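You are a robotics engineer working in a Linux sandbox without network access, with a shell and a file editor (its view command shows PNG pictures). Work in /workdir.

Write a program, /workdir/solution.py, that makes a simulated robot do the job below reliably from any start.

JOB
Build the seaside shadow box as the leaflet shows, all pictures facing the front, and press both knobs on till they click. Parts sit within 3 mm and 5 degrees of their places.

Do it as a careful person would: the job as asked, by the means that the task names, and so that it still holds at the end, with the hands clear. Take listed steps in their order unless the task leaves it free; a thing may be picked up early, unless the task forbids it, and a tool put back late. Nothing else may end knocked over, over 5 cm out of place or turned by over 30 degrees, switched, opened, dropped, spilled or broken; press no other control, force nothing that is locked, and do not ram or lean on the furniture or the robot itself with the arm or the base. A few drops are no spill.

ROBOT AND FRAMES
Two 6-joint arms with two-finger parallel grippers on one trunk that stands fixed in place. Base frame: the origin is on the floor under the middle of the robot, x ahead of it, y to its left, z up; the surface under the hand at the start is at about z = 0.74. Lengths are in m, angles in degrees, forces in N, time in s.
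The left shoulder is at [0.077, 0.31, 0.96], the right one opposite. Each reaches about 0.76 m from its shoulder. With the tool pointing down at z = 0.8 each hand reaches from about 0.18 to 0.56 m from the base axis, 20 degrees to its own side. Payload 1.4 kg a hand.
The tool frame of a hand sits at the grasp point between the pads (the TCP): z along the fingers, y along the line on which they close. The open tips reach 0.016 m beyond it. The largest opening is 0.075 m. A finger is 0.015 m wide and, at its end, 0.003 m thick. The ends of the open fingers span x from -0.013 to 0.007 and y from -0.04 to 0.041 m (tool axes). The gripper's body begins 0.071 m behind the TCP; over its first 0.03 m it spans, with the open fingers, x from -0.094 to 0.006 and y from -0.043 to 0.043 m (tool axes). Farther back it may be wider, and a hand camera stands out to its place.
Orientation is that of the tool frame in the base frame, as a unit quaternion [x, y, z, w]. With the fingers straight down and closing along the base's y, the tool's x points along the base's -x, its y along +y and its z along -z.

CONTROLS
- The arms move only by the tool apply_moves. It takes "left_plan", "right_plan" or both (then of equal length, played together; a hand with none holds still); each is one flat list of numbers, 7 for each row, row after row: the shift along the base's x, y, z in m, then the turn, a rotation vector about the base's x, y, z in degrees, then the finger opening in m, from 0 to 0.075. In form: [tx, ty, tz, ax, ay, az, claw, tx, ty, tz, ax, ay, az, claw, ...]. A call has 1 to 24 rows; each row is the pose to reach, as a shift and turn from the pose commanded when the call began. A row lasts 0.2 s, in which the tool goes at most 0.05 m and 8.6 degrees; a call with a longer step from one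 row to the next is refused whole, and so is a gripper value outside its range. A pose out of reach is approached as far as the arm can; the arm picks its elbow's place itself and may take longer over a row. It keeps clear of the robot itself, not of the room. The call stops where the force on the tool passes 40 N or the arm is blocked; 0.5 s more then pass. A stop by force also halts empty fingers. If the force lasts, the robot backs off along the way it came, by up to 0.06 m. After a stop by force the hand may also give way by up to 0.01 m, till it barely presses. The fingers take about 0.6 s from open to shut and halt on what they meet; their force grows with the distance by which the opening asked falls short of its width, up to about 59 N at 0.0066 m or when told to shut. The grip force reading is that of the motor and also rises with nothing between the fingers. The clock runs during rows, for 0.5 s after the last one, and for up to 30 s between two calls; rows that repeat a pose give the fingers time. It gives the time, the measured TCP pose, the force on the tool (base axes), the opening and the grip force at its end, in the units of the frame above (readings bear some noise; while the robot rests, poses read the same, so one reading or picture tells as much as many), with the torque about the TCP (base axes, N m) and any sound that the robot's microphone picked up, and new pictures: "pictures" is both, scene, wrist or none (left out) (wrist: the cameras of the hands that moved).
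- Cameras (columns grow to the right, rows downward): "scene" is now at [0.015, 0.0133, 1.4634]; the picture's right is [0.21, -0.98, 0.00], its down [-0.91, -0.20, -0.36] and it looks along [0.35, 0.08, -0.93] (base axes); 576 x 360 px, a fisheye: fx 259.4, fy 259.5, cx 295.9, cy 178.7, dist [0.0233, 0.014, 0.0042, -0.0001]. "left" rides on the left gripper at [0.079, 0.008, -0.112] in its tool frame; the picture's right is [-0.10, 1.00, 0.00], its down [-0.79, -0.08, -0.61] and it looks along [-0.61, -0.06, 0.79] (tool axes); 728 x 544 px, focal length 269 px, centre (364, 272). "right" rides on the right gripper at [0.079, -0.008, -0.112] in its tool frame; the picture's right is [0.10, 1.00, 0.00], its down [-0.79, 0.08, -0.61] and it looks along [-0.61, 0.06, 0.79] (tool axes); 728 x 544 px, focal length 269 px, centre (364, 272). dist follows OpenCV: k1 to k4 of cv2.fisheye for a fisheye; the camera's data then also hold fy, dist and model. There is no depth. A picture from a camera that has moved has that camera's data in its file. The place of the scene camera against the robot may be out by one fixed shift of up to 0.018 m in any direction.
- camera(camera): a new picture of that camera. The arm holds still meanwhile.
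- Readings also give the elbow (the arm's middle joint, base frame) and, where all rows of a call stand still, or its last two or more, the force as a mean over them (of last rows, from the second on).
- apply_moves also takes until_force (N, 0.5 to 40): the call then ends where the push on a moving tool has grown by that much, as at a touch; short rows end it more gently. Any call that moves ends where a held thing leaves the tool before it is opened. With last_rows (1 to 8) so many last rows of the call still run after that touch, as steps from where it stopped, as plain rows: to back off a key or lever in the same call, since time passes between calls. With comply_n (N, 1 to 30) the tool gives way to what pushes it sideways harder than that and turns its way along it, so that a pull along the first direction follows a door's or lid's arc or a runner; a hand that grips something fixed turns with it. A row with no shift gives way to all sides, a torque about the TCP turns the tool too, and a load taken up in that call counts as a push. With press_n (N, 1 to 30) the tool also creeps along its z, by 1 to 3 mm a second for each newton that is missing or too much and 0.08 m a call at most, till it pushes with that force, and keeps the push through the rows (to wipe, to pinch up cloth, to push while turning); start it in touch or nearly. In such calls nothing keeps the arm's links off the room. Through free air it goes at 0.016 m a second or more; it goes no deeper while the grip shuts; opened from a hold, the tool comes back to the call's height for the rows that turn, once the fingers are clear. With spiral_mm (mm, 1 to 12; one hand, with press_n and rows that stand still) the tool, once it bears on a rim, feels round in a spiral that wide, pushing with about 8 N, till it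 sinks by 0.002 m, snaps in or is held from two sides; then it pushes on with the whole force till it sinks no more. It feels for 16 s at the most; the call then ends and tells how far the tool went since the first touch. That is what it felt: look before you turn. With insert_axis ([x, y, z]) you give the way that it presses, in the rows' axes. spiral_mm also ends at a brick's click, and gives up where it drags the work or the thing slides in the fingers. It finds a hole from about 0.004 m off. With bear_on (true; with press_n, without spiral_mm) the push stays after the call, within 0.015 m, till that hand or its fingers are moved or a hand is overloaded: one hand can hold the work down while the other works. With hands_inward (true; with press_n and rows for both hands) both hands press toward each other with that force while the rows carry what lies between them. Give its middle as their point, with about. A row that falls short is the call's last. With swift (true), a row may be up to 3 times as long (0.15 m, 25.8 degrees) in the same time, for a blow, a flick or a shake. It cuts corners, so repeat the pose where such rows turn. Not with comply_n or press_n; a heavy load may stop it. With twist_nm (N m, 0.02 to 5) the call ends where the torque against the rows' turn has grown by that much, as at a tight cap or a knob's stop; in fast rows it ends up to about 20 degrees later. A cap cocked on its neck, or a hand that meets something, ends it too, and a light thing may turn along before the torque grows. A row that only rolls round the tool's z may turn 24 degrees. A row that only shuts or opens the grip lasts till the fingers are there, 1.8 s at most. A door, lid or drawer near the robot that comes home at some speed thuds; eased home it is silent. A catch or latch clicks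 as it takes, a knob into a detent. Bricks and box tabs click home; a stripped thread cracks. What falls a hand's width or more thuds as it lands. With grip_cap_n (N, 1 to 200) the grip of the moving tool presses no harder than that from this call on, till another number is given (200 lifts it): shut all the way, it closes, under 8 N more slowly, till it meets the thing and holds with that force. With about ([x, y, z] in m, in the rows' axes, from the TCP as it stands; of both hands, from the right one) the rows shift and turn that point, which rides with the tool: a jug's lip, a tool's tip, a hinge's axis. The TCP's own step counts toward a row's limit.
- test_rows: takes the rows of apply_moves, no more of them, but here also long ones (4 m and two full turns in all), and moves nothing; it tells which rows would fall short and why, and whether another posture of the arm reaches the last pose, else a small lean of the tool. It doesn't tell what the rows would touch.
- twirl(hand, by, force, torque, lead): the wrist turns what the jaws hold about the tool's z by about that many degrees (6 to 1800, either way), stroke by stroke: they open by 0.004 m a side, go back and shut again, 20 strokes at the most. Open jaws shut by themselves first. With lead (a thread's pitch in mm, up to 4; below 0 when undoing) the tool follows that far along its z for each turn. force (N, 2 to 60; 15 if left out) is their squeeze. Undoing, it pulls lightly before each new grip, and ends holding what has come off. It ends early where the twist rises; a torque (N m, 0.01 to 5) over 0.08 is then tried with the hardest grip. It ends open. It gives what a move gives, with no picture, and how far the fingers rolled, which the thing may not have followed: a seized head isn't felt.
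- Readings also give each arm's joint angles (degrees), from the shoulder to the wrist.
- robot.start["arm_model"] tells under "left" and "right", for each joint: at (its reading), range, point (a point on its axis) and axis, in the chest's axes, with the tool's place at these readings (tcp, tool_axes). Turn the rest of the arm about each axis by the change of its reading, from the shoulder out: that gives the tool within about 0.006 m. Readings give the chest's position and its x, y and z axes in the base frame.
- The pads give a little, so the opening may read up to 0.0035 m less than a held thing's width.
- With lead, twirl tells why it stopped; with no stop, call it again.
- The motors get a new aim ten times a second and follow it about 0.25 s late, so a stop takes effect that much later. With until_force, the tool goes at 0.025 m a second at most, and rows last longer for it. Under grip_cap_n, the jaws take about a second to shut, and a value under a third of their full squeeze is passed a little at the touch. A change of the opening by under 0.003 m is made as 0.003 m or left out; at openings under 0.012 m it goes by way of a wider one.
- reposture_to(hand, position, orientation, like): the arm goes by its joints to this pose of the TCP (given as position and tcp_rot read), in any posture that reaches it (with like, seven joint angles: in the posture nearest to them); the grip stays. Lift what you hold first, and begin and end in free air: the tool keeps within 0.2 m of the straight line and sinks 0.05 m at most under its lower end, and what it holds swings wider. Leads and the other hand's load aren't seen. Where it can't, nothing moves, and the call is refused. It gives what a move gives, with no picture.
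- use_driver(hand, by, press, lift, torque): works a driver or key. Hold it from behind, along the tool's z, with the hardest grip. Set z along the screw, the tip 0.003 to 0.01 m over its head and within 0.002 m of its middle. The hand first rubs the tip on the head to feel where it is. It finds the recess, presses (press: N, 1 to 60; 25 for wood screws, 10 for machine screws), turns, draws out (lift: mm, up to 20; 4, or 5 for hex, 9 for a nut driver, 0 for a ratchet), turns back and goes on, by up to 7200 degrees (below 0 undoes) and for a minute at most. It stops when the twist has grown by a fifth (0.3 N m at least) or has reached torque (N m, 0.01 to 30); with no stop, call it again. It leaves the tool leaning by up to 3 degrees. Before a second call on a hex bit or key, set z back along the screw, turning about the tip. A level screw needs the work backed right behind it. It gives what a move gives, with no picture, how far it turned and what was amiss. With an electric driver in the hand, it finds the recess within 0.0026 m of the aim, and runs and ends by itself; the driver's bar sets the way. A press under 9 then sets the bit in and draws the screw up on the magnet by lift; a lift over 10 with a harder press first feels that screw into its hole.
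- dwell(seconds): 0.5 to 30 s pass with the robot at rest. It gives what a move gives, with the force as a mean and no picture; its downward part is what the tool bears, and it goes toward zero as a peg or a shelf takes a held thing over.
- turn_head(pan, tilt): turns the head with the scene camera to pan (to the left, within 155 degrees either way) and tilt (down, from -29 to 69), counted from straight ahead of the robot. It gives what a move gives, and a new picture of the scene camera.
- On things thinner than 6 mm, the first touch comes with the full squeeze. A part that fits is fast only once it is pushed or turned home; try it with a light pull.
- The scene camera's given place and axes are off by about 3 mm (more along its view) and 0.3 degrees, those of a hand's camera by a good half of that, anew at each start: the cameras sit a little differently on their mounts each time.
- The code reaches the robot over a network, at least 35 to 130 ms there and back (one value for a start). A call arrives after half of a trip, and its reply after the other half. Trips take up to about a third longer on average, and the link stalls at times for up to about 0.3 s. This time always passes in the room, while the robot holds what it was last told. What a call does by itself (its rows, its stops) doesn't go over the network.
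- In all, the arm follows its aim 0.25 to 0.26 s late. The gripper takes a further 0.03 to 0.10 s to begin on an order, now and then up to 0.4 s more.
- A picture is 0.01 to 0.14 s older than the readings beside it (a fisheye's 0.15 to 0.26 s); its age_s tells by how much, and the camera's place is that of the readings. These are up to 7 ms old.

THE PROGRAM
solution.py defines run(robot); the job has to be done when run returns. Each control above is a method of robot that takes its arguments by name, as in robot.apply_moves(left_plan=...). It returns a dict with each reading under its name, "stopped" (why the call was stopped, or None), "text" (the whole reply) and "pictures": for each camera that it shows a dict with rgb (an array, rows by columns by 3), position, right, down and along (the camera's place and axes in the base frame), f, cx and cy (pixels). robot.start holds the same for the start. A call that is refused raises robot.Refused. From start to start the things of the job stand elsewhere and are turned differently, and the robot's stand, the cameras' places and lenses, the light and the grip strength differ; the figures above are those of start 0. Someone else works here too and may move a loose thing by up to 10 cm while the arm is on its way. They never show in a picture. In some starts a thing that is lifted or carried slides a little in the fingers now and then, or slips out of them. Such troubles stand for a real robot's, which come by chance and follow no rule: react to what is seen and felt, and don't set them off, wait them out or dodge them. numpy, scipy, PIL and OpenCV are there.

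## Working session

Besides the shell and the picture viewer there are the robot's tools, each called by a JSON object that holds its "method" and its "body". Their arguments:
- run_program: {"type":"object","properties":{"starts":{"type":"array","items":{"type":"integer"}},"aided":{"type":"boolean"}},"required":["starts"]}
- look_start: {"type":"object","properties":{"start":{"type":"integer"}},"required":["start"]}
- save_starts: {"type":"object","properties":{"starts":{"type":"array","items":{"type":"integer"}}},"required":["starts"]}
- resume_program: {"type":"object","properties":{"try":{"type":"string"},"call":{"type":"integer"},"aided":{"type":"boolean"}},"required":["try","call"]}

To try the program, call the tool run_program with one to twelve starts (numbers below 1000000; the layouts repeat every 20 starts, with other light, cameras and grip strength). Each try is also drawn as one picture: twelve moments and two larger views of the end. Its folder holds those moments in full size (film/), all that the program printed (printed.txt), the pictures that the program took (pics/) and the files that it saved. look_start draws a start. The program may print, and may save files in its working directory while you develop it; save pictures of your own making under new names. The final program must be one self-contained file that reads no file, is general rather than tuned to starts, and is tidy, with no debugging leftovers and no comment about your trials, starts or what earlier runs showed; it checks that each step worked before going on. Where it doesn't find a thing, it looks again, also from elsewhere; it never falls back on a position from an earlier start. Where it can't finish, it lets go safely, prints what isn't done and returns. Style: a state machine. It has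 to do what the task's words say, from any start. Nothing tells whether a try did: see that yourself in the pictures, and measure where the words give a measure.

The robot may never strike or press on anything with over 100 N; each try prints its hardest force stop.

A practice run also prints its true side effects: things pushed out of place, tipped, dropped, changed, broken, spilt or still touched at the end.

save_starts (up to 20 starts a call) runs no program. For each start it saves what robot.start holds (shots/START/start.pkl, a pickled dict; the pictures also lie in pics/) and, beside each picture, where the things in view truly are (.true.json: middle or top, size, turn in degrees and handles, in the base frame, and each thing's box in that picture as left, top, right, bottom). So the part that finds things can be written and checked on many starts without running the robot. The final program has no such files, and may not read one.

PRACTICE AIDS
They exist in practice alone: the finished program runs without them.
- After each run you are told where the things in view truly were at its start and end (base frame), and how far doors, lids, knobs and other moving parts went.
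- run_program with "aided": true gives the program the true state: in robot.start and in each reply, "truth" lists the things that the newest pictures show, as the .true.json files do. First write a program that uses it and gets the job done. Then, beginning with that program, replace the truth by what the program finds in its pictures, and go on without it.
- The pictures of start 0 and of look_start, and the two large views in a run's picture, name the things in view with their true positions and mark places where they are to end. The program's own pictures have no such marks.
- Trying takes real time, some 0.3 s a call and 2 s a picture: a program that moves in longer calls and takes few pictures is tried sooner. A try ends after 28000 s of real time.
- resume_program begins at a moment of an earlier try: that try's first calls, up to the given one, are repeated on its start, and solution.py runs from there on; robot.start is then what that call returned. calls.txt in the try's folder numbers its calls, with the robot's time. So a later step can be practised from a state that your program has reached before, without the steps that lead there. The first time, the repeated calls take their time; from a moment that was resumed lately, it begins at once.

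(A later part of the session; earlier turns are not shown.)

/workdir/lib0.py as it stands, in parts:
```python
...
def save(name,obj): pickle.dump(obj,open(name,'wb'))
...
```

```bash
cd /workdir; sed -n 846,854p solution.py | cut -c1-100; for f in src/*.py; do printf "%s %s\n" $f "$(tail -c 3 $f | xxd -p)"; done
```

```text
    """Balls (x, y, z, radius in m) that outline the hand with its camera."""
    outer = FINGER_PROBES + (0, width / 2 / MM, 0)
    fingers = np.c_[np.vstack([outer, outer * (1, -1, 1)]), np.zeros(2 * len(outer))]
    body = [(x, y, -74, 12) for x in np.linspace(-82, -5, 6) for y in np.linspace(-36, 36, 5)]
    wrist = [(-44, 0, -115, 40), (-44, 0, -165, 45), (20, 0, -122, 8), (45, 0, -120, 8), (82, 0, -11
    return np.vstack([fingers, body, wrist]) * MM
# ---------------------------------------------------------------------------
# The belief: where everything is, and how surely (one Kalman filter)
# ---------------------------------------------------------------------------
src/00_head.py 
src/10_geometry.py 
src/15_chain.py 
src/20_render.py 
src/30_track.py 
src/40_parts.py 
src/50_belief.py 
src/55_view.py 
src/60_arm.py 
src/65_kit.py 
src/67_hunt.py 
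src/70_plan.py 
src/72_fitting.py 
src/75_crew.py 
src/80_job.py bash: xxd: command not found
bash: xxd: command not found
bash: xxd: command not found
bash: xxd: command not found
bash: xxd: command not found
bash: xxd: command not found
bash: xxd: command not found
bash: xxd: command not found
bash: xxd: command not found
bash: xxd: command not found
bash: xxd: command not found
bash: xxd: command not found
bash: xxd: command not found
bash: xxd: command not found
bash: xxd: command not found
```

```bash
cd /workdir; printf '\n\n' >> src/40_parts.py; printf '\n' >> src/00_head.py; ./build.sh; sed -n 1,14p solution.py; rm -rf src_051; cp -r src src_051; cp solution.py final_051.py; md5sum solution.py
```

```text
3214 solution.py
"""Builds the seaside shadow box with two soft arms, guided by the hand cameras."""
import contextlib
import itertools
import operator

import cv2
import numpy as np
from scipy.spatial.transform import Rotation


# ---------------------------------------------------------------------------
# Poses (4 x 4 matrices; lengths in m, angles in degrees unless said otherwise)
# ---------------------------------------------------------------------------
MM = 0.001
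f72ddd1d2ea8f521ee0361898820486c  solution.py
```

{"method": "run_program", "body": {"starts": [304,305,306,307,308,309,310,311,312,313], "aided": false}}

```text
start 304: the program ran to its end; ended at 1097 s after 531 calls; force stops 0; side effects: none; picture: runs/051_start304/film.png
truly, at the start (base frame, m): shadow box frame middle [0.462, 0.087, 0.8], turned -83.0 degrees; surf cutout middle [0.344, 0.413, 0.76], turned -91.0 degrees; beach hut cutout middle [0.341, 0.266, 0.77], turned -91.0 degrees; boat cutout middle [0.396, 0.265, 0.778], turned -91.0 degrees; wave cutout middle [0.399, 0.412, 0.765], turned -91.0 degrees; pier cutout middle [0.46, 0.423, 0.778], turned -91.0 degrees; lighthouse cutout middle [0.456, 0.253, 0.791], turned -91.0 degrees; big wheel cutout middle [0.458, 0.333, 0.791], turned -91.0 degrees; striped side panel middle [0.534, 0.413, 0.792], turned -91.0 degrees; striped side panel middle [0.532, 0.281, 0.792], turned -91.0 degrees; sky panel middle [0.52, -0.203, 0.792], turned -91.0 degrees; clear pane middle [0.465, -0.201, 0.792], turned -91.0 degrees; top frame middle [0.298, -0.136, 0.764], turned -105.0 degrees; corner knob middle [0.318, -0.333, 0.756], turned -91.0 degrees; corner knob middle [0.383, -0.335, 0.756], turned -91.0 degrees; cutout board middle [0.448, 0.348, 0.75], turned -91.0 degrees
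truly, at the end (base frame, m): shadow box frame middle [0.345, 0.078, 0.8], turned -121.0 degrees; surf cutout middle [0.314, 0.096, 0.766], turned -121.0 degrees; beach hut cutout middle [0.349, 0.117, 0.776], turned -121.0 degrees; boat cutout middle [0.311, 0.054, 0.784], turned -121.0 degrees; wave cutout middle [0.346, 0.077, 0.771], turned -121.0 degrees; pier cutout middle [0.378, 0.095, 0.784], turned -120.0 degrees; lighthouse cutout middle [0.338, 0.026, 0.797], turned -121.0 degrees; big wheel cutout middle [0.375, 0.056, 0.797], turned -121.0 degrees; striped side panel middle [0.302, 0.007, 0.798], turned 149.0 degrees; striped side panel middle [0.387, 0.149, 0.798], turned -31.0 degrees; sky panel middle [0.393, 0.049, 0.798], turned -121.0 degrees; clear pane middle [0.296, 0.107, 0.798], turned -121.0 degrees; top frame middle [0.346, 0.078, 0.858], turned -121.0 degrees; corner knob middle [0.339, 0.175, 0.859], turned 58.0 degrees; corner knob middle [0.35, -0.019, 0.859], turned 58.0 degrees; red tape gun middle [0.449, -0.578, 0.769], turned 0.0 degrees
truly, parts that move: brown carton left bottom flap turns from 90 (shut) to 0 (open) degrees: 0 at the start, 0 to 0 on the way, 0 at the end
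The shadow box is built, and both knobs have clicked.

start 305: the program ran to its end; ended at 1141 s after 558 calls; force stops 0; side effects: none; picture: runs/051_start305/film.png
truly, at the start (base frame, m): shadow box frame middle [0.423, -0.071, 0.8], turned 174.0 degrees; surf cutout middle [0.278, 0.316, 0.76], turned -91.0 degrees; beach hut cutout middle [0.277, 0.169, 0.77], turned -91.0 degrees; boat cutout middle [0.332, 0.168, 0.778], turned -91.0 degrees; wave cutout middle [0.333, 0.315, 0.765], turned -91.0 degrees; pier cutout middle [0.394, 0.328, 0.778], turned -91.0 degrees; lighthouse cutout middle [0.392, 0.158, 0.791], turned -91.0 degrees; big wheel cutout middle [0.393, 0.238, 0.791], turned -91.0 degrees; striped side panel middle [0.468, 0.318, 0.792], turned -91.0 degrees; striped side panel middle [0.467, 0.186, 0.792], turned -91.0 degrees; sky panel middle [0.501, -0.283, 0.792], turned -84.0 degrees; clear pane middle [0.447, -0.288, 0.792], turned -84.0 degrees; top frame middle [0.251, -0.322, 0.763], turned 96.0 degrees; corner knob middle [0.305, -0.455, 0.756], turned -33.0 degrees; corner knob middle [0.38, -0.431, 0.756], turned -84.0 degrees; panel board middle [0.39, -0.324, 0.75], turned -84.0 degrees
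truly, at the end (base frame, m): shadow box frame middle [0.349, -0.028, 0.8], turned -142.0 degrees; surf cutout middle [0.327, 0.0, 0.766], turned -142.0 degrees; beach hut cutout middle [0.367, 0.007, 0.776], turned -142.0 degrees; boat cutout middle [0.309, -0.038, 0.784], turned -142.0 degrees; wave cutout middle [0.35, -0.029, 0.771], turned -142.0 degrees; pier cutout middle [0.386, -0.023, 0.784], turned -142.0 degrees; lighthouse cutout middle [0.324, -0.074, 0.797], turned -142.0 degrees; big wheel cutout middle [0.369, -0.06, 0.797], turned -142.0 degrees; striped side panel middle [0.285, -0.079, 0.798], turned 128.0 degrees; striped side panel middle [0.414, 0.023, 0.798], turned -52.0 degrees; sky panel middle [0.384, -0.072, 0.798], turned -142.0 degrees; clear pane middle [0.314, 0.016, 0.798], turned -142.0 degrees; top frame middle [0.348, -0.028, 0.858], turned -142.0 degrees; corner knob middle [0.379, 0.065, 0.859], turned -26.0 degrees; corner knob middle [0.32, -0.121, 0.859], turned 13.0 degrees; panel board middle [0.39, -0.324, 0.75], turned -84.0 degrees
The shadow box is built, and both knobs have clicked.

start 306: the program ran to its end; ended at 1160 s after 579 calls; force stops 0; side effects: none; picture: runs/051_start306/film.png
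truly, at the start (base frame, m): shadow box frame middle [0.512, -0.172, 0.8], turned 32.0 degrees; surf cutout middle [0.377, 0.203, 0.76], turned -88.0 degrees; beach hut cutout middle [0.383, 0.056, 0.77], turned -88.0 degrees; boat cutout middle [0.438, 0.059, 0.778], turned -88.0 degrees; wave cutout middle [0.432, 0.205, 0.765], turned -88.0 degrees; pier cutout middle [0.491, 0.221, 0.778], turned -88.0 degrees; lighthouse cutout middle [0.498, 0.051, 0.791], turned -88.0 degrees; big wheel cutout middle [0.495, 0.131, 0.791], turned -88.0 degrees; striped side panel middle [0.567, 0.215, 0.792], turned -88.0 degrees; striped side panel middle [0.572, 0.083, 0.792], turned -88.0 degrees; sky panel middle [0.584, -0.405, 0.792], turned -88.0 degrees; clear pane middle [0.529, -0.407, 0.792], turned -88.0 degrees; top frame middle [0.38, -0.392, 0.766], turned -177.0 degrees; corner knob middle [0.395, -0.567, 0.756], turned 34.0 degrees; corner knob middle [0.437, -0.558, 0.756], turned 23.0 degrees; panel board middle [0.47, -0.439, 0.75], turned -88.0 degrees
truly, at the end (base frame, m): shadow box frame middle [0.388, -0.088, 0.8], turned 0.0 degrees; surf cutout middle [0.388, -0.124, 0.766], turned 0.0 degrees; beach hut cutout middle [0.352, -0.105, 0.776], turned 0.0 degrees; boat cutout middle [0.426, -0.105, 0.784], turned 0.0 degrees; wave cutout middle [0.387, -0.087, 0.771], turned 0.0 degrees; pier cutout middle [0.356, -0.069, 0.784], turned 0.0 degrees; lighthouse cutout middle [0.436, -0.067, 0.797], turned 0.0 degrees; big wheel cutout middle [0.392, -0.051, 0.797], turned 0.0 degrees; striped side panel middle [0.471, -0.089, 0.798], turned -90.0 degrees; striped side panel middle [0.306, -0.088, 0.798], turned -90.0 degrees; sky panel middle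 [0.388, -0.032, 0.798], turned 0.0 degrees; clear pane middle [0.388, -0.145, 0.798], turned 0.0 degrees; top frame middle [0.388, -0.088, 0.858], turned 180.0 degrees; corner knob middle [0.307, -0.143, 0.859], turned 125.0 degrees; panel board middle [0.47, -0.439, 0.75], turned -88.0 degrees
Trouble: the beach huts is not in its slot.
The shadow box is built, and both knobs have clicked.

start 307: the program ran to its end; ended at 1115 s after 533 calls; force stops 0; side effects: none; picture: runs/051_start307/film.png
truly, at the start (base frame, m): shadow box frame middle [0.385, -0.056, 0.8], turned 139.0 degrees; surf cutout middle [0.233, 0.314, 0.76], turned -87.0 degrees; beach hut cutout middle [0.24, 0.167, 0.77], turned -87.0 degrees; boat cutout middle [0.295, 0.17, 0.778], turned -87.0 degrees; wave cutout middle [0.288, 0.316, 0.765], turned -87.0 degrees; pier cutout middle [0.347, 0.332, 0.778], turned -87.0 degrees; lighthouse cutout middle [0.355, 0.162, 0.791], turned -87.0 degrees; big wheel cutout middle [0.351, 0.242, 0.791], turned -87.0 degrees; striped side panel middle [0.422, 0.327, 0.792], turned -87.0 degrees; striped side panel middle [0.429, 0.195, 0.792], turned -87.0 degrees; sky panel middle [0.433, -0.337, 0.792], turned -83.0 degrees; clear pane middle [0.379, -0.343, 0.792], turned -83.0 degrees; top frame middle [0.238, -0.275, 0.761], turned 172.0 degrees; cutout board middle [0.341, 0.257, 0.75], turned -87.0 degrees; shadow box leaflet middle [0.617, -0.035, 0.873], turned -88.0 degrees; panel board middle [0.323, -0.38, 0.75], turned -83.0 degrees
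truly, at the end (base frame, m): shadow box frame middle [0.314, -0.036, 0.8], turned 39.0 degrees; surf cutout middle [0.337, -0.064, 0.766], turned 38.0 degrees; beach hut cutout middle [0.297, -0.071, 0.776], turned 38.0 degrees; boat cutout middle [0.355, -0.025, 0.784], turned 38.0 degrees; wave cutout middle [0.314, -0.035, 0.771], turned 39.0 degrees; pier cutout middle [0.278, -0.041, 0.784], turned 39.0 degrees; lighthouse cutout middle [0.339, 0.01, 0.797], turned 39.0 degrees; big wheel cutout middle [0.294, -0.005, 0.797], turned 38.0 degrees; striped side panel middle [0.379, 0.015, 0.798], turned 128.0 degrees; striped side panel middle [0.25, -0.087, 0.798], turned -52.0 degrees; sky panel middle [0.279, 0.008, 0.798], turned 39.0 degrees; clear pane middle [0.35, -0.08, 0.798], turned 39.0 degrees; top frame middle [0.315, -0.036, 0.858], turned -142.0 degrees; corner knob middle [0.285, -0.129, 0.859], turned 66.0 degrees; corner knob middle [0.343, 0.057, 0.859], turned 76.0 degrees; panel board middle [0.323, -0.38, 0.75], turned -83.0 degrees
The shadow box is built, and both knobs have clicked.

start 308: the program ran to its end; ended at 1079 s after 533 calls; force stops 0; side effects: none; picture: runs/051_start308/film.png
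truly, at the start (base frame, m): shadow box frame middle [0.475, 0.075, 0.8], turned -93.0 degrees; surf cutout middle [0.331, 0.394, 0.76], turned -92.0 degrees; beach hut cutout middle [0.326, 0.247, 0.77], turned -92.0 degrees; boat cutout middle [0.381, 0.245, 0.778], turned -92.0 degrees; wave cutout middle [0.386, 0.392, 0.765], turned -92.0 degrees; pier cutout middle [0.447, 0.403, 0.778], turned -92.0 degrees; lighthouse cutout middle [0.44, 0.233, 0.791], turned -92.0 degrees; big wheel cutout middle [0.443, 0.313, 0.791], turned -92.0 degrees; striped side panel middle [0.522, 0.391, 0.792], turned -92.0 degrees; striped side panel middle [0.516, 0.259, 0.792], turned -92.0 degrees; sky panel middle [0.557, -0.224, 0.792], turned -91.0 degrees; clear pane middle [0.502, -0.223, 0.792], turned -91.0 degrees; top frame middle [0.36, -0.192, 0.769], turned 129.0 degrees; corner knob middle [0.355, -0.356, 0.756], turned -91.0 degrees; corner knob middle [0.515, -0.339, 0.756], turned -171.0 degrees; panel board middle [0.442, -0.252, 0.75], turned -91.0 degrees
truly, at the end (base frame, m): shadow box frame middle [0.343, 0.06, 0.8], turned -91.0 degrees; surf cutout middle [0.307, 0.061, 0.766], turned -90.0 degrees; beach hut cutout middle [0.327, 0.096, 0.776], turned -90.0 degrees; boat cutout middle [0.326, 0.023, 0.784], turned -91.0 degrees; wave cutout middle [0.344, 0.06, 0.771], turned -91.0 degrees; pier cutout middle [0.363, 0.092, 0.784], turned -90.0 degrees; lighthouse cutout middle [0.364, 0.012, 0.797], turned -91.0 degrees; big wheel cutout middle [0.38, 0.056, 0.797], turned -91.0 degrees; striped side panel middle [0.342, -0.022, 0.798], turned 179.0 degrees; striped side panel middle [0.344, 0.143, 0.798], turned 0.0 degrees; sky panel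 middle [0.399, 0.06, 0.798], turned -91.0 degrees; clear pane middle [0.287, 0.061, 0.798], turned -90.0 degrees; top frame middle [0.344, 0.061, 0.858], turned -90.0 degrees; corner knob middle [0.29, 0.141, 0.859], turned -60.0 degrees; corner knob middle [0.397, -0.021, 0.859], turned 38.0 degrees; red tape gun middle [0.449, -0.578, 0.769], turned 0.0 degrees
truly, parts that move: brown carton left bottom flap turns from 90 (shut) to 0 (open) degrees: 0 at the start, 0 to 0 on the way, 0 at the end
The shadow box is built, and both knobs have clicked.

start 309: the program ran to its end; ended at 1191 s after 565 calls; force stops 0; side effects: none; picture: runs/051_start309/film.png
truly, at the start (base frame, m): shadow box frame middle [0.456, -0.013, 0.8], turned -132.0 degrees; surf cutout middle [0.33, 0.399, 0.76], turned -89.0 degrees; beach hut cutout middle [0.332, 0.252, 0.77], turned -89.0 degrees; boat cutout middle [0.387, 0.253, 0.778], turned -89.0 degrees; wave cutout middle [0.385, 0.4, 0.765], turned -89.0 degrees; pier cutout middle [0.445, 0.413, 0.778], turned -89.0 degrees; lighthouse cutout middle [0.447, 0.243, 0.791], turned -89.0 degrees; big wheel cutout middle [0.446, 0.323, 0.791], turned -89.0 degrees; striped side panel middle [0.52, 0.405, 0.792], turned -89.0 degrees; striped side panel middle [0.522, 0.273, 0.792], turned -89.0 degrees; sky panel middle [0.539, -0.291, 0.792], turned -92.0 degrees; clear pane middle [0.484, -0.289, 0.792], turned -92.0 degrees; top frame middle [0.351, -0.221, 0.761], turned -179.0 degrees; corner knob middle [0.313, -0.416, 0.756], turned 60.0 degrees; corner knob middle [0.48, -0.417, 0.756], turned 9.0 degrees; cutout board middle [0.436, 0.338, 0.75], turned -89.0 degrees
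truly, at the end (base frame, m): shadow box frame middle [0.368, -0.006, 0.8], turned -127.0 degrees; surf cutout middle [0.34, 0.017, 0.766], turned -127.0 degrees; beach hut cutout middle [0.376, 0.033, 0.776], turned -127.0 degrees; boat cutout middle [0.332, -0.025, 0.784], turned -126.0 degrees; wave cutout middle [0.369, -0.006, 0.771], turned -127.0 degrees; pier cutout middle [0.403, 0.008, 0.784], turned -127.0 degrees; lighthouse cutout middle [0.356, -0.056, 0.797], turned -127.0 degrees; big wheel cutout middle [0.395, -0.031, 0.797], turned -127.0 degrees; striped side panel middle [0.318, -0.071, 0.798], turned 143.0 degrees; striped side panel middle [0.419, 0.06, 0.798], turned -37.0 degrees; sky panel middle [0.412, -0.04, 0.798], turned -127.0 degrees; clear pane middle [0.323, 0.029, 0.798], turned -127.0 degrees; top frame middle [0.369, -0.005, 0.858], turned -127.0 degrees; corner knob middle [0.362, -0.103, 0.859], turned -157.0 degrees; corner knob middle [0.374, 0.091, 0.859], turned 62.0 degrees; cutout board middle [0.436, 0.338, 0.75], turned -89.0 degrees
The shadow box is built, and both knobs have clicked.

start 310: the program ran to its end; ended at 1246 s after 629 calls; force stops 0; side effects: none; picture: runs/051_start310/film.png
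truly, at the start (base frame, m): shadow box frame middle [0.469, -0.1, 0.8], turned 57.0 degrees; surf cutout middle [0.373, 0.266, 0.76], turned -89.0 degrees; beach hut cutout middle [0.375, 0.119, 0.77], turned -89.0 degrees; boat cutout middle [0.43, 0.12, 0.778], turned -89.0 degrees; wave cutout middle [0.428, 0.267, 0.765], turned -89.0 degrees; pier cutout middle [0.488, 0.28, 0.778], turned -89.0 degrees; lighthouse cutout middle [0.49, 0.11, 0.791], turned -89.0 degrees; big wheel cutout middle [0.489, 0.19, 0.791], turned -89.0 degrees; striped side panel middle [0.563, 0.272, 0.792], turned -89.0 degrees; striped side panel middle [0.565, 0.14, 0.792], turned -89.0 degrees; sky panel middle [0.576, -0.397, 0.792], turned -88.0 degrees; clear pane middle [0.521, -0.398, 0.792], turned -88.0 degrees; top frame middle [0.4, -0.326, 0.761], turned 77.0 degrees; corner knob middle [0.379, -0.537, 0.756], turned -88.0 degrees; corner knob middle [0.489, -0.516, 0.756], turned 39.0 degrees; panel board middle [0.461, -0.43, 0.75], turned -88.0 degrees
truly, at the end (base frame, m): shadow box frame middle [0.403, -0.078, 0.8], turned 17.0 degrees; surf cutout middle [0.413, -0.112, 0.766], turned 17.0 degrees; beach hut cutout middle [0.374, -0.105, 0.776], turned 17.0 degrees; boat cutout middle [0.445, -0.083, 0.784], turned 16.0 degrees; wave cutout middle [0.403, -0.077, 0.771], turned 17.0 degrees; pier cutout middle [0.367, -0.069, 0.784], turned 17.0 degrees; lighthouse cutout middle [0.443, -0.044, 0.797], turned 16.0 degrees; big wheel cutout middle [0.396, -0.041, 0.797], turned 17.0 degrees; striped side panel middle [0.482, -0.054, 0.798], turned -73.0 degrees; striped side panel middle [0.324, -0.102, 0.798], turned -73.0 degrees; sky panel middle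 [0.387, -0.024, 0.798], turned 17.0 degrees; clear pane middle [0.42, -0.132, 0.798], turned 17.0 degrees; top frame middle [0.404, -0.077, 0.858], turned 17.0 degrees; corner knob middle [0.465, -0.002, 0.859], turned -70.0 degrees; corner knob middle [0.342, -0.153, 0.859], turned 86.0 degrees; panel board middle [0.448, -0.431, 0.75], turned -88.0 degrees
The shadow box is built, and both knobs have clicked.

start 311: the program ran to its end; ended at 1148 s after 553 calls; force stops 0; side effects: none; picture: runs/051_start311/film.png
truly, at the start (base frame, m): shadow box frame middle [0.479, -0.038, 0.8], turned -143.0 degrees; surf cutout middle [0.331, 0.301, 0.76], turned -86.0 degrees; beach hut cutout middle [0.342, 0.155, 0.77], turned -86.0 degrees; boat cutout middle [0.397, 0.159, 0.778], turned -86.0 degrees; wave cutout middle [0.386, 0.305, 0.765], turned -86.0 degrees; pier cutout middle [0.445, 0.323, 0.778], turned -86.0 degrees; lighthouse cutout middle [0.458, 0.153, 0.791], turned -86.0 degrees; big wheel cutout middle [0.452, 0.233, 0.791], turned -86.0 degrees; striped side panel middle [0.52, 0.32, 0.792], turned -86.0 degrees; striped side panel middle [0.53, 0.188, 0.792], turned -86.0 degrees; sky panel middle [0.55, -0.315, 0.792], turned -88.0 degrees; clear pane middle [0.495, -0.317, 0.792], turned -88.0 degrees; top frame middle [0.368, -0.277, 0.767], turned 148.0 degrees; corner knob middle [0.383, -0.443, 0.756], turned 168.0 degrees; corner knob middle [0.525, -0.453, 0.756], turned 142.0 degrees; cutout board middle [0.441, 0.247, 0.75], turned -86.0 degrees
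truly, at the end (base frame, m): shadow box frame middle [0.372, -0.032, 0.8], turned -135.0 degrees; surf cutout middle [0.347, -0.006, 0.766], turned -135.0 degrees; beach hut cutout middle [0.386, 0.006, 0.776], turned -135.0 degrees; boat cutout middle [0.334, -0.046, 0.784], turned -135.0 degrees; wave cutout middle [0.373, -0.032, 0.771], turned -135.0 degrees; pier cutout middle [0.408, -0.023, 0.784], turned -135.0 degrees; lighthouse cutout middle [0.353, -0.081, 0.797], turned -135.0 degrees; big wheel cutout middle [0.396, -0.061, 0.797], turned -135.0 degrees; striped side panel middle [0.314, -0.09, 0.798], turned -45.0 degrees; striped side panel middle [0.431, 0.026, 0.798], turned -45.0 degrees; sky panel middle [0.413, -0.071, 0.798], turned -135.0 degrees; clear pane middle [0.333, 0.008, 0.798], turned -135.0 degrees; top frame middle [0.373, -0.032, 0.858], turned -135.0 degrees; corner knob middle [0.354, -0.127, 0.859], turned 64.0 degrees; corner knob middle [0.391, 0.064, 0.859], turned -143.0 degrees; panel board middle [0.436, -0.349, 0.75], turned -88.0 degrees
The shadow box is built, and both knobs have clicked.

start 312: the program ran to its end; ended at 1120 s after 545 calls; force stops 0; side effects: none; picture: runs/051_start312/film.png
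truly, at the start (base frame, m): shadow box frame middle [0.496, -0.003, 0.8], turned -161.0 degrees; surf cutout middle [0.34, 0.369, 0.76], turned -88.0 degrees; beach hut cutout middle [0.345, 0.222, 0.77], turned -88.0 degrees; boat cutout middle [0.4, 0.224, 0.778], turned -88.0 degrees; wave cutout middle [0.395, 0.371, 0.765], turned -88.0 degrees; pier cutout middle [0.455, 0.386, 0.778], turned -88.0 degrees; lighthouse cutout middle [0.461, 0.216, 0.791], turned -88.0 degrees; big wheel cutout middle [0.458, 0.296, 0.791], turned -88.0 degrees; striped side panel middle [0.53, 0.38, 0.792], turned -88.0 degrees; striped side panel middle [0.535, 0.248, 0.792], turned -88.0 degrees; sky panel middle [0.531, -0.314, 0.792], turned -93.0 degrees; clear pane middle [0.476, -0.311, 0.792], turned -93.0 degrees; top frame middle [0.316, -0.233, 0.765], turned 9.0 degrees; corner knob middle [0.323, -0.437, 0.756], turned -93.0 degrees; corner knob middle [0.372, -0.457, 0.756], turned -25.0 degrees; panel board middle [0.414, -0.337, 0.75], turned -93.0 degrees
truly, at the end (base frame, m): shadow box frame middle [0.379, 0.006, 0.8], turned -135.0 degrees; surf cutout middle [0.354, 0.032, 0.766], turned -135.0 degrees; beach hut cutout middle [0.393, 0.043, 0.776], turned -135.0 degrees; boat cutout middle [0.34, -0.008, 0.784], turned -135.0 degrees; wave cutout middle [0.38, 0.006, 0.771], turned -135.0 degrees; pier cutout middle [0.415, 0.015, 0.784], turned -135.0 degrees; lighthouse cutout middle [0.359, -0.042, 0.797], turned -136.0 degrees; big wheel cutout middle [0.402, -0.023, 0.797], turned -136.0 degrees; striped side panel middle [0.321, -0.052, 0.798], turned 135.0 degrees; striped side panel middle [0.438, 0.064, 0.798], turned -46.0 degrees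; sky panel middle [0.418, -0.034, 0.798], turned -135.0 degrees; clear pane middle [0.339, 0.046, 0.798], turned -135.0 degrees; top frame middle [0.379, 0.006, 0.858], turned 45.0 degrees; corner knob middle [0.398, 0.101, 0.859], turned 10.0 degrees; corner knob middle [0.36, -0.089, 0.859], turned -131.0 degrees; panel board middle [0.414, -0.337, 0.75], turned -93.0 degrees
The shadow box is built, and both knobs have clicked.

start 313: the program ran to its end; ended at 1154 s after 559 calls; force stops 0; side effects: none; picture: runs/051_start313/film.png
truly, at the start (base frame, m): shadow box frame middle [0.45, 0.073, 0.8], turned -158.0 degrees; surf cutout middle [0.321, 0.386, 0.76], turned -87.0 degrees; beach hut cutout middle [0.328, 0.239, 0.77], turned -87.0 degrees; boat cutout middle [0.383, 0.242, 0.778], turned -87.0 degrees; wave cutout middle [0.376, 0.389, 0.765], turned -87.0 degrees; pier cutout middle [0.436, 0.404, 0.778], turned -87.0 degrees; lighthouse cutout middle [0.444, 0.235, 0.791], turned -87.0 degrees; big wheel cutout middle [0.44, 0.314, 0.791], turned -87.0 degrees; striped side panel middle [0.511, 0.399, 0.792], turned -87.0 degrees; striped side panel middle [0.517, 0.267, 0.792], turned -87.0 degrees; sky panel middle [0.517, -0.189, 0.792], turned -91.0 degrees; clear pane middle [0.462, -0.189, 0.792], turned -91.0 degrees; top frame middle [0.298, -0.149, 0.765], turned 84.0 degrees; corner knob middle [0.316, -0.322, 0.756], turned -91.0 degrees; corner knob middle [0.41, -0.307, 0.756], turned -78.0 degrees; panel board middle [0.402, -0.218, 0.75], turned -91.0 degrees
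truly, at the end (base frame, m): shadow box frame middle [0.33, 0.055, 0.8], turned -97.0 degrees; surf cutout middle [0.294, 0.06, 0.766], turned -97.0 degrees; beach hut cutout middle [0.317, 0.093, 0.776], turned -97.0 degrees; boat cutout middle [0.308, 0.019, 0.784], turned -97.0 degrees; wave cutout middle [0.33, 0.055, 0.771], turned -97.0 degrees; pier cutout middle [0.353, 0.085, 0.784], turned -97.0 degrees; lighthouse cutout middle [0.344, 0.005, 0.797], turned -97.0 degrees; big wheel cutout middle [0.366, 0.047, 0.797], turned -97.0 degrees; striped side panel middle [0.319, -0.026, 0.798], turned 173.0 degrees; striped side panel middle [0.341, 0.137, 0.798], turned 173.0 degrees; sky panel middle [0.385, 0.048, 0.798], turned -97.0 degrees; clear pane middle [0.273, 0.062, 0.798], turned -97.0 degrees; top frame middle [0.33, 0.056, 0.858], turned 83.0 degrees; corner knob middle [0.373, -0.032, 0.859], turned 52.0 degrees; corner knob middle [0.286, 0.142, 0.859], turned 35.0 degrees; cutout board middle [0.43, 0.329, 0.75], turned -87.0 degrees
truly, parts that move: brown carton left bottom flap turns from 90 (shut) to 0 (open) degrees: 0 at the start, 0 to 0 on the way, 0 at the end
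The shadow box is built, and both knobs have clicked.
```

```bash
cd /workdir && md5sum solution.py final_051.py && wc -l solution.py && ls runs | tail -15 && ls runs/051_start306
```

```text
f72ddd1d2ea8f521ee0361898820486c  solution.py
f72ddd1d2ea8f521ee0361898820486c  final_051.py
3214 solution.py
050_start287
050_start288
050_start289
050_start290
050_start291
051_start304
051_start305
051_start306
051_start307
051_start308
051_start309
051_start310
051_start311
051_start312
051_start313
calls.txt
film
film.png
pics
printed.txt
solution.py
```

View /workdir/runs/051_start306/film.png

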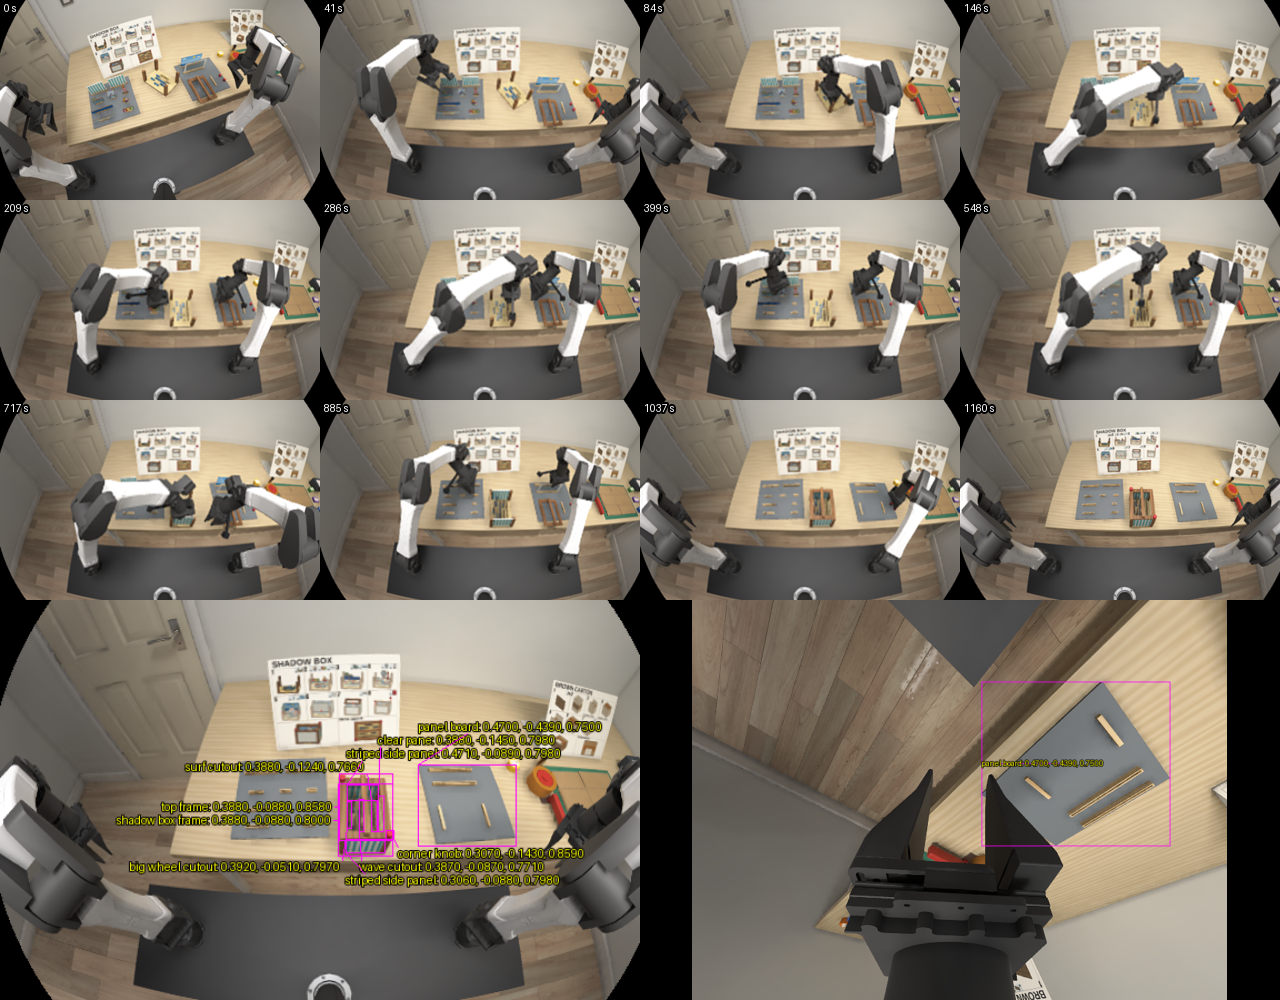

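```bash
cd /workdir && ls runs/051_start306/film && cat runs/051_start306/printed.txt | tail -30 && ls runs/051_start306/pics | tail -12 && grep -n -i click runs/051_start306/calls.txt | tail
```

```text
00_0s.png
01_41s.png
02_84s.png
03_146s.png
04_209s.png
05_286s.png
06_399s.png
07_548s.png
08_717s.png
09_885s.png
10_1037s.png
11_1160s.png
Trouble: the beach huts is not in its slot.
The shadow box is built, and both knobs have clicked.
594_right.json
594_right.png
596_right.json
596_right.png
606_right.json
606_right.png
607_right.json
607_right.png
611_right.json
611_right.png
624_right.json
624_right.png
```

```bash
cd /workdir && python3 -c "
from PIL import Image
a=Image.open('runs/051_start306/film/11_1160s.png'); print(a.size)
w,h=a.size
c=a.crop((int(w*0.48),int(h*0.38),int(w*0.66),int(h*0.70))).resize((620,690),Image.LANCZOS)
b=Image.open('runs/051_start306/pics/624_right.png').convert('RGB')
o=Image.new('RGB',(620+728,690)); o.paste(c,(0,0)); o.paste(b,(620,0)); o.save('/tmp/k306.png')
"; tail -30 runs/051_start306/calls.txt | cut -c1-200
```

```text
(640, 400)
550 1107.1 s apply_moves
551 1107.8 s apply_moves
552 1109.3 s apply_moves
553 1110.8 s apply_moves
554 1112.3 s apply_moves
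555 1113.2 s apply_moves
556 1114.0 s apply_moves
557 1115.4 s apply_moves
558 1116.3 s apply_moves
559 1117.3 s apply_moves
560 1118.3 s apply_moves
561 1119.3 s apply_moves
562 1120.2 s apply_moves
563 1121.2 s apply_moves
564 1125.8 s apply_moves
565 1130.4 s apply_moves
566 1131.3 s apply_moves
567 1133.1 s apply_moves
568 1134.5 s apply_moves
569 1135.3 s apply_moves
570 1137.8 s apply_moves
571 1139.8 s apply_moves
572 1141.8 s apply_moves
573 1143.7 s apply_moves
574 1147.1 s apply_moves
575 1148.1 s apply_moves
576 1149.7 s apply_moves
577 1151.5 s apply_moves
578 1156.7 s apply_moves
579 1159.6 s apply_moves
```

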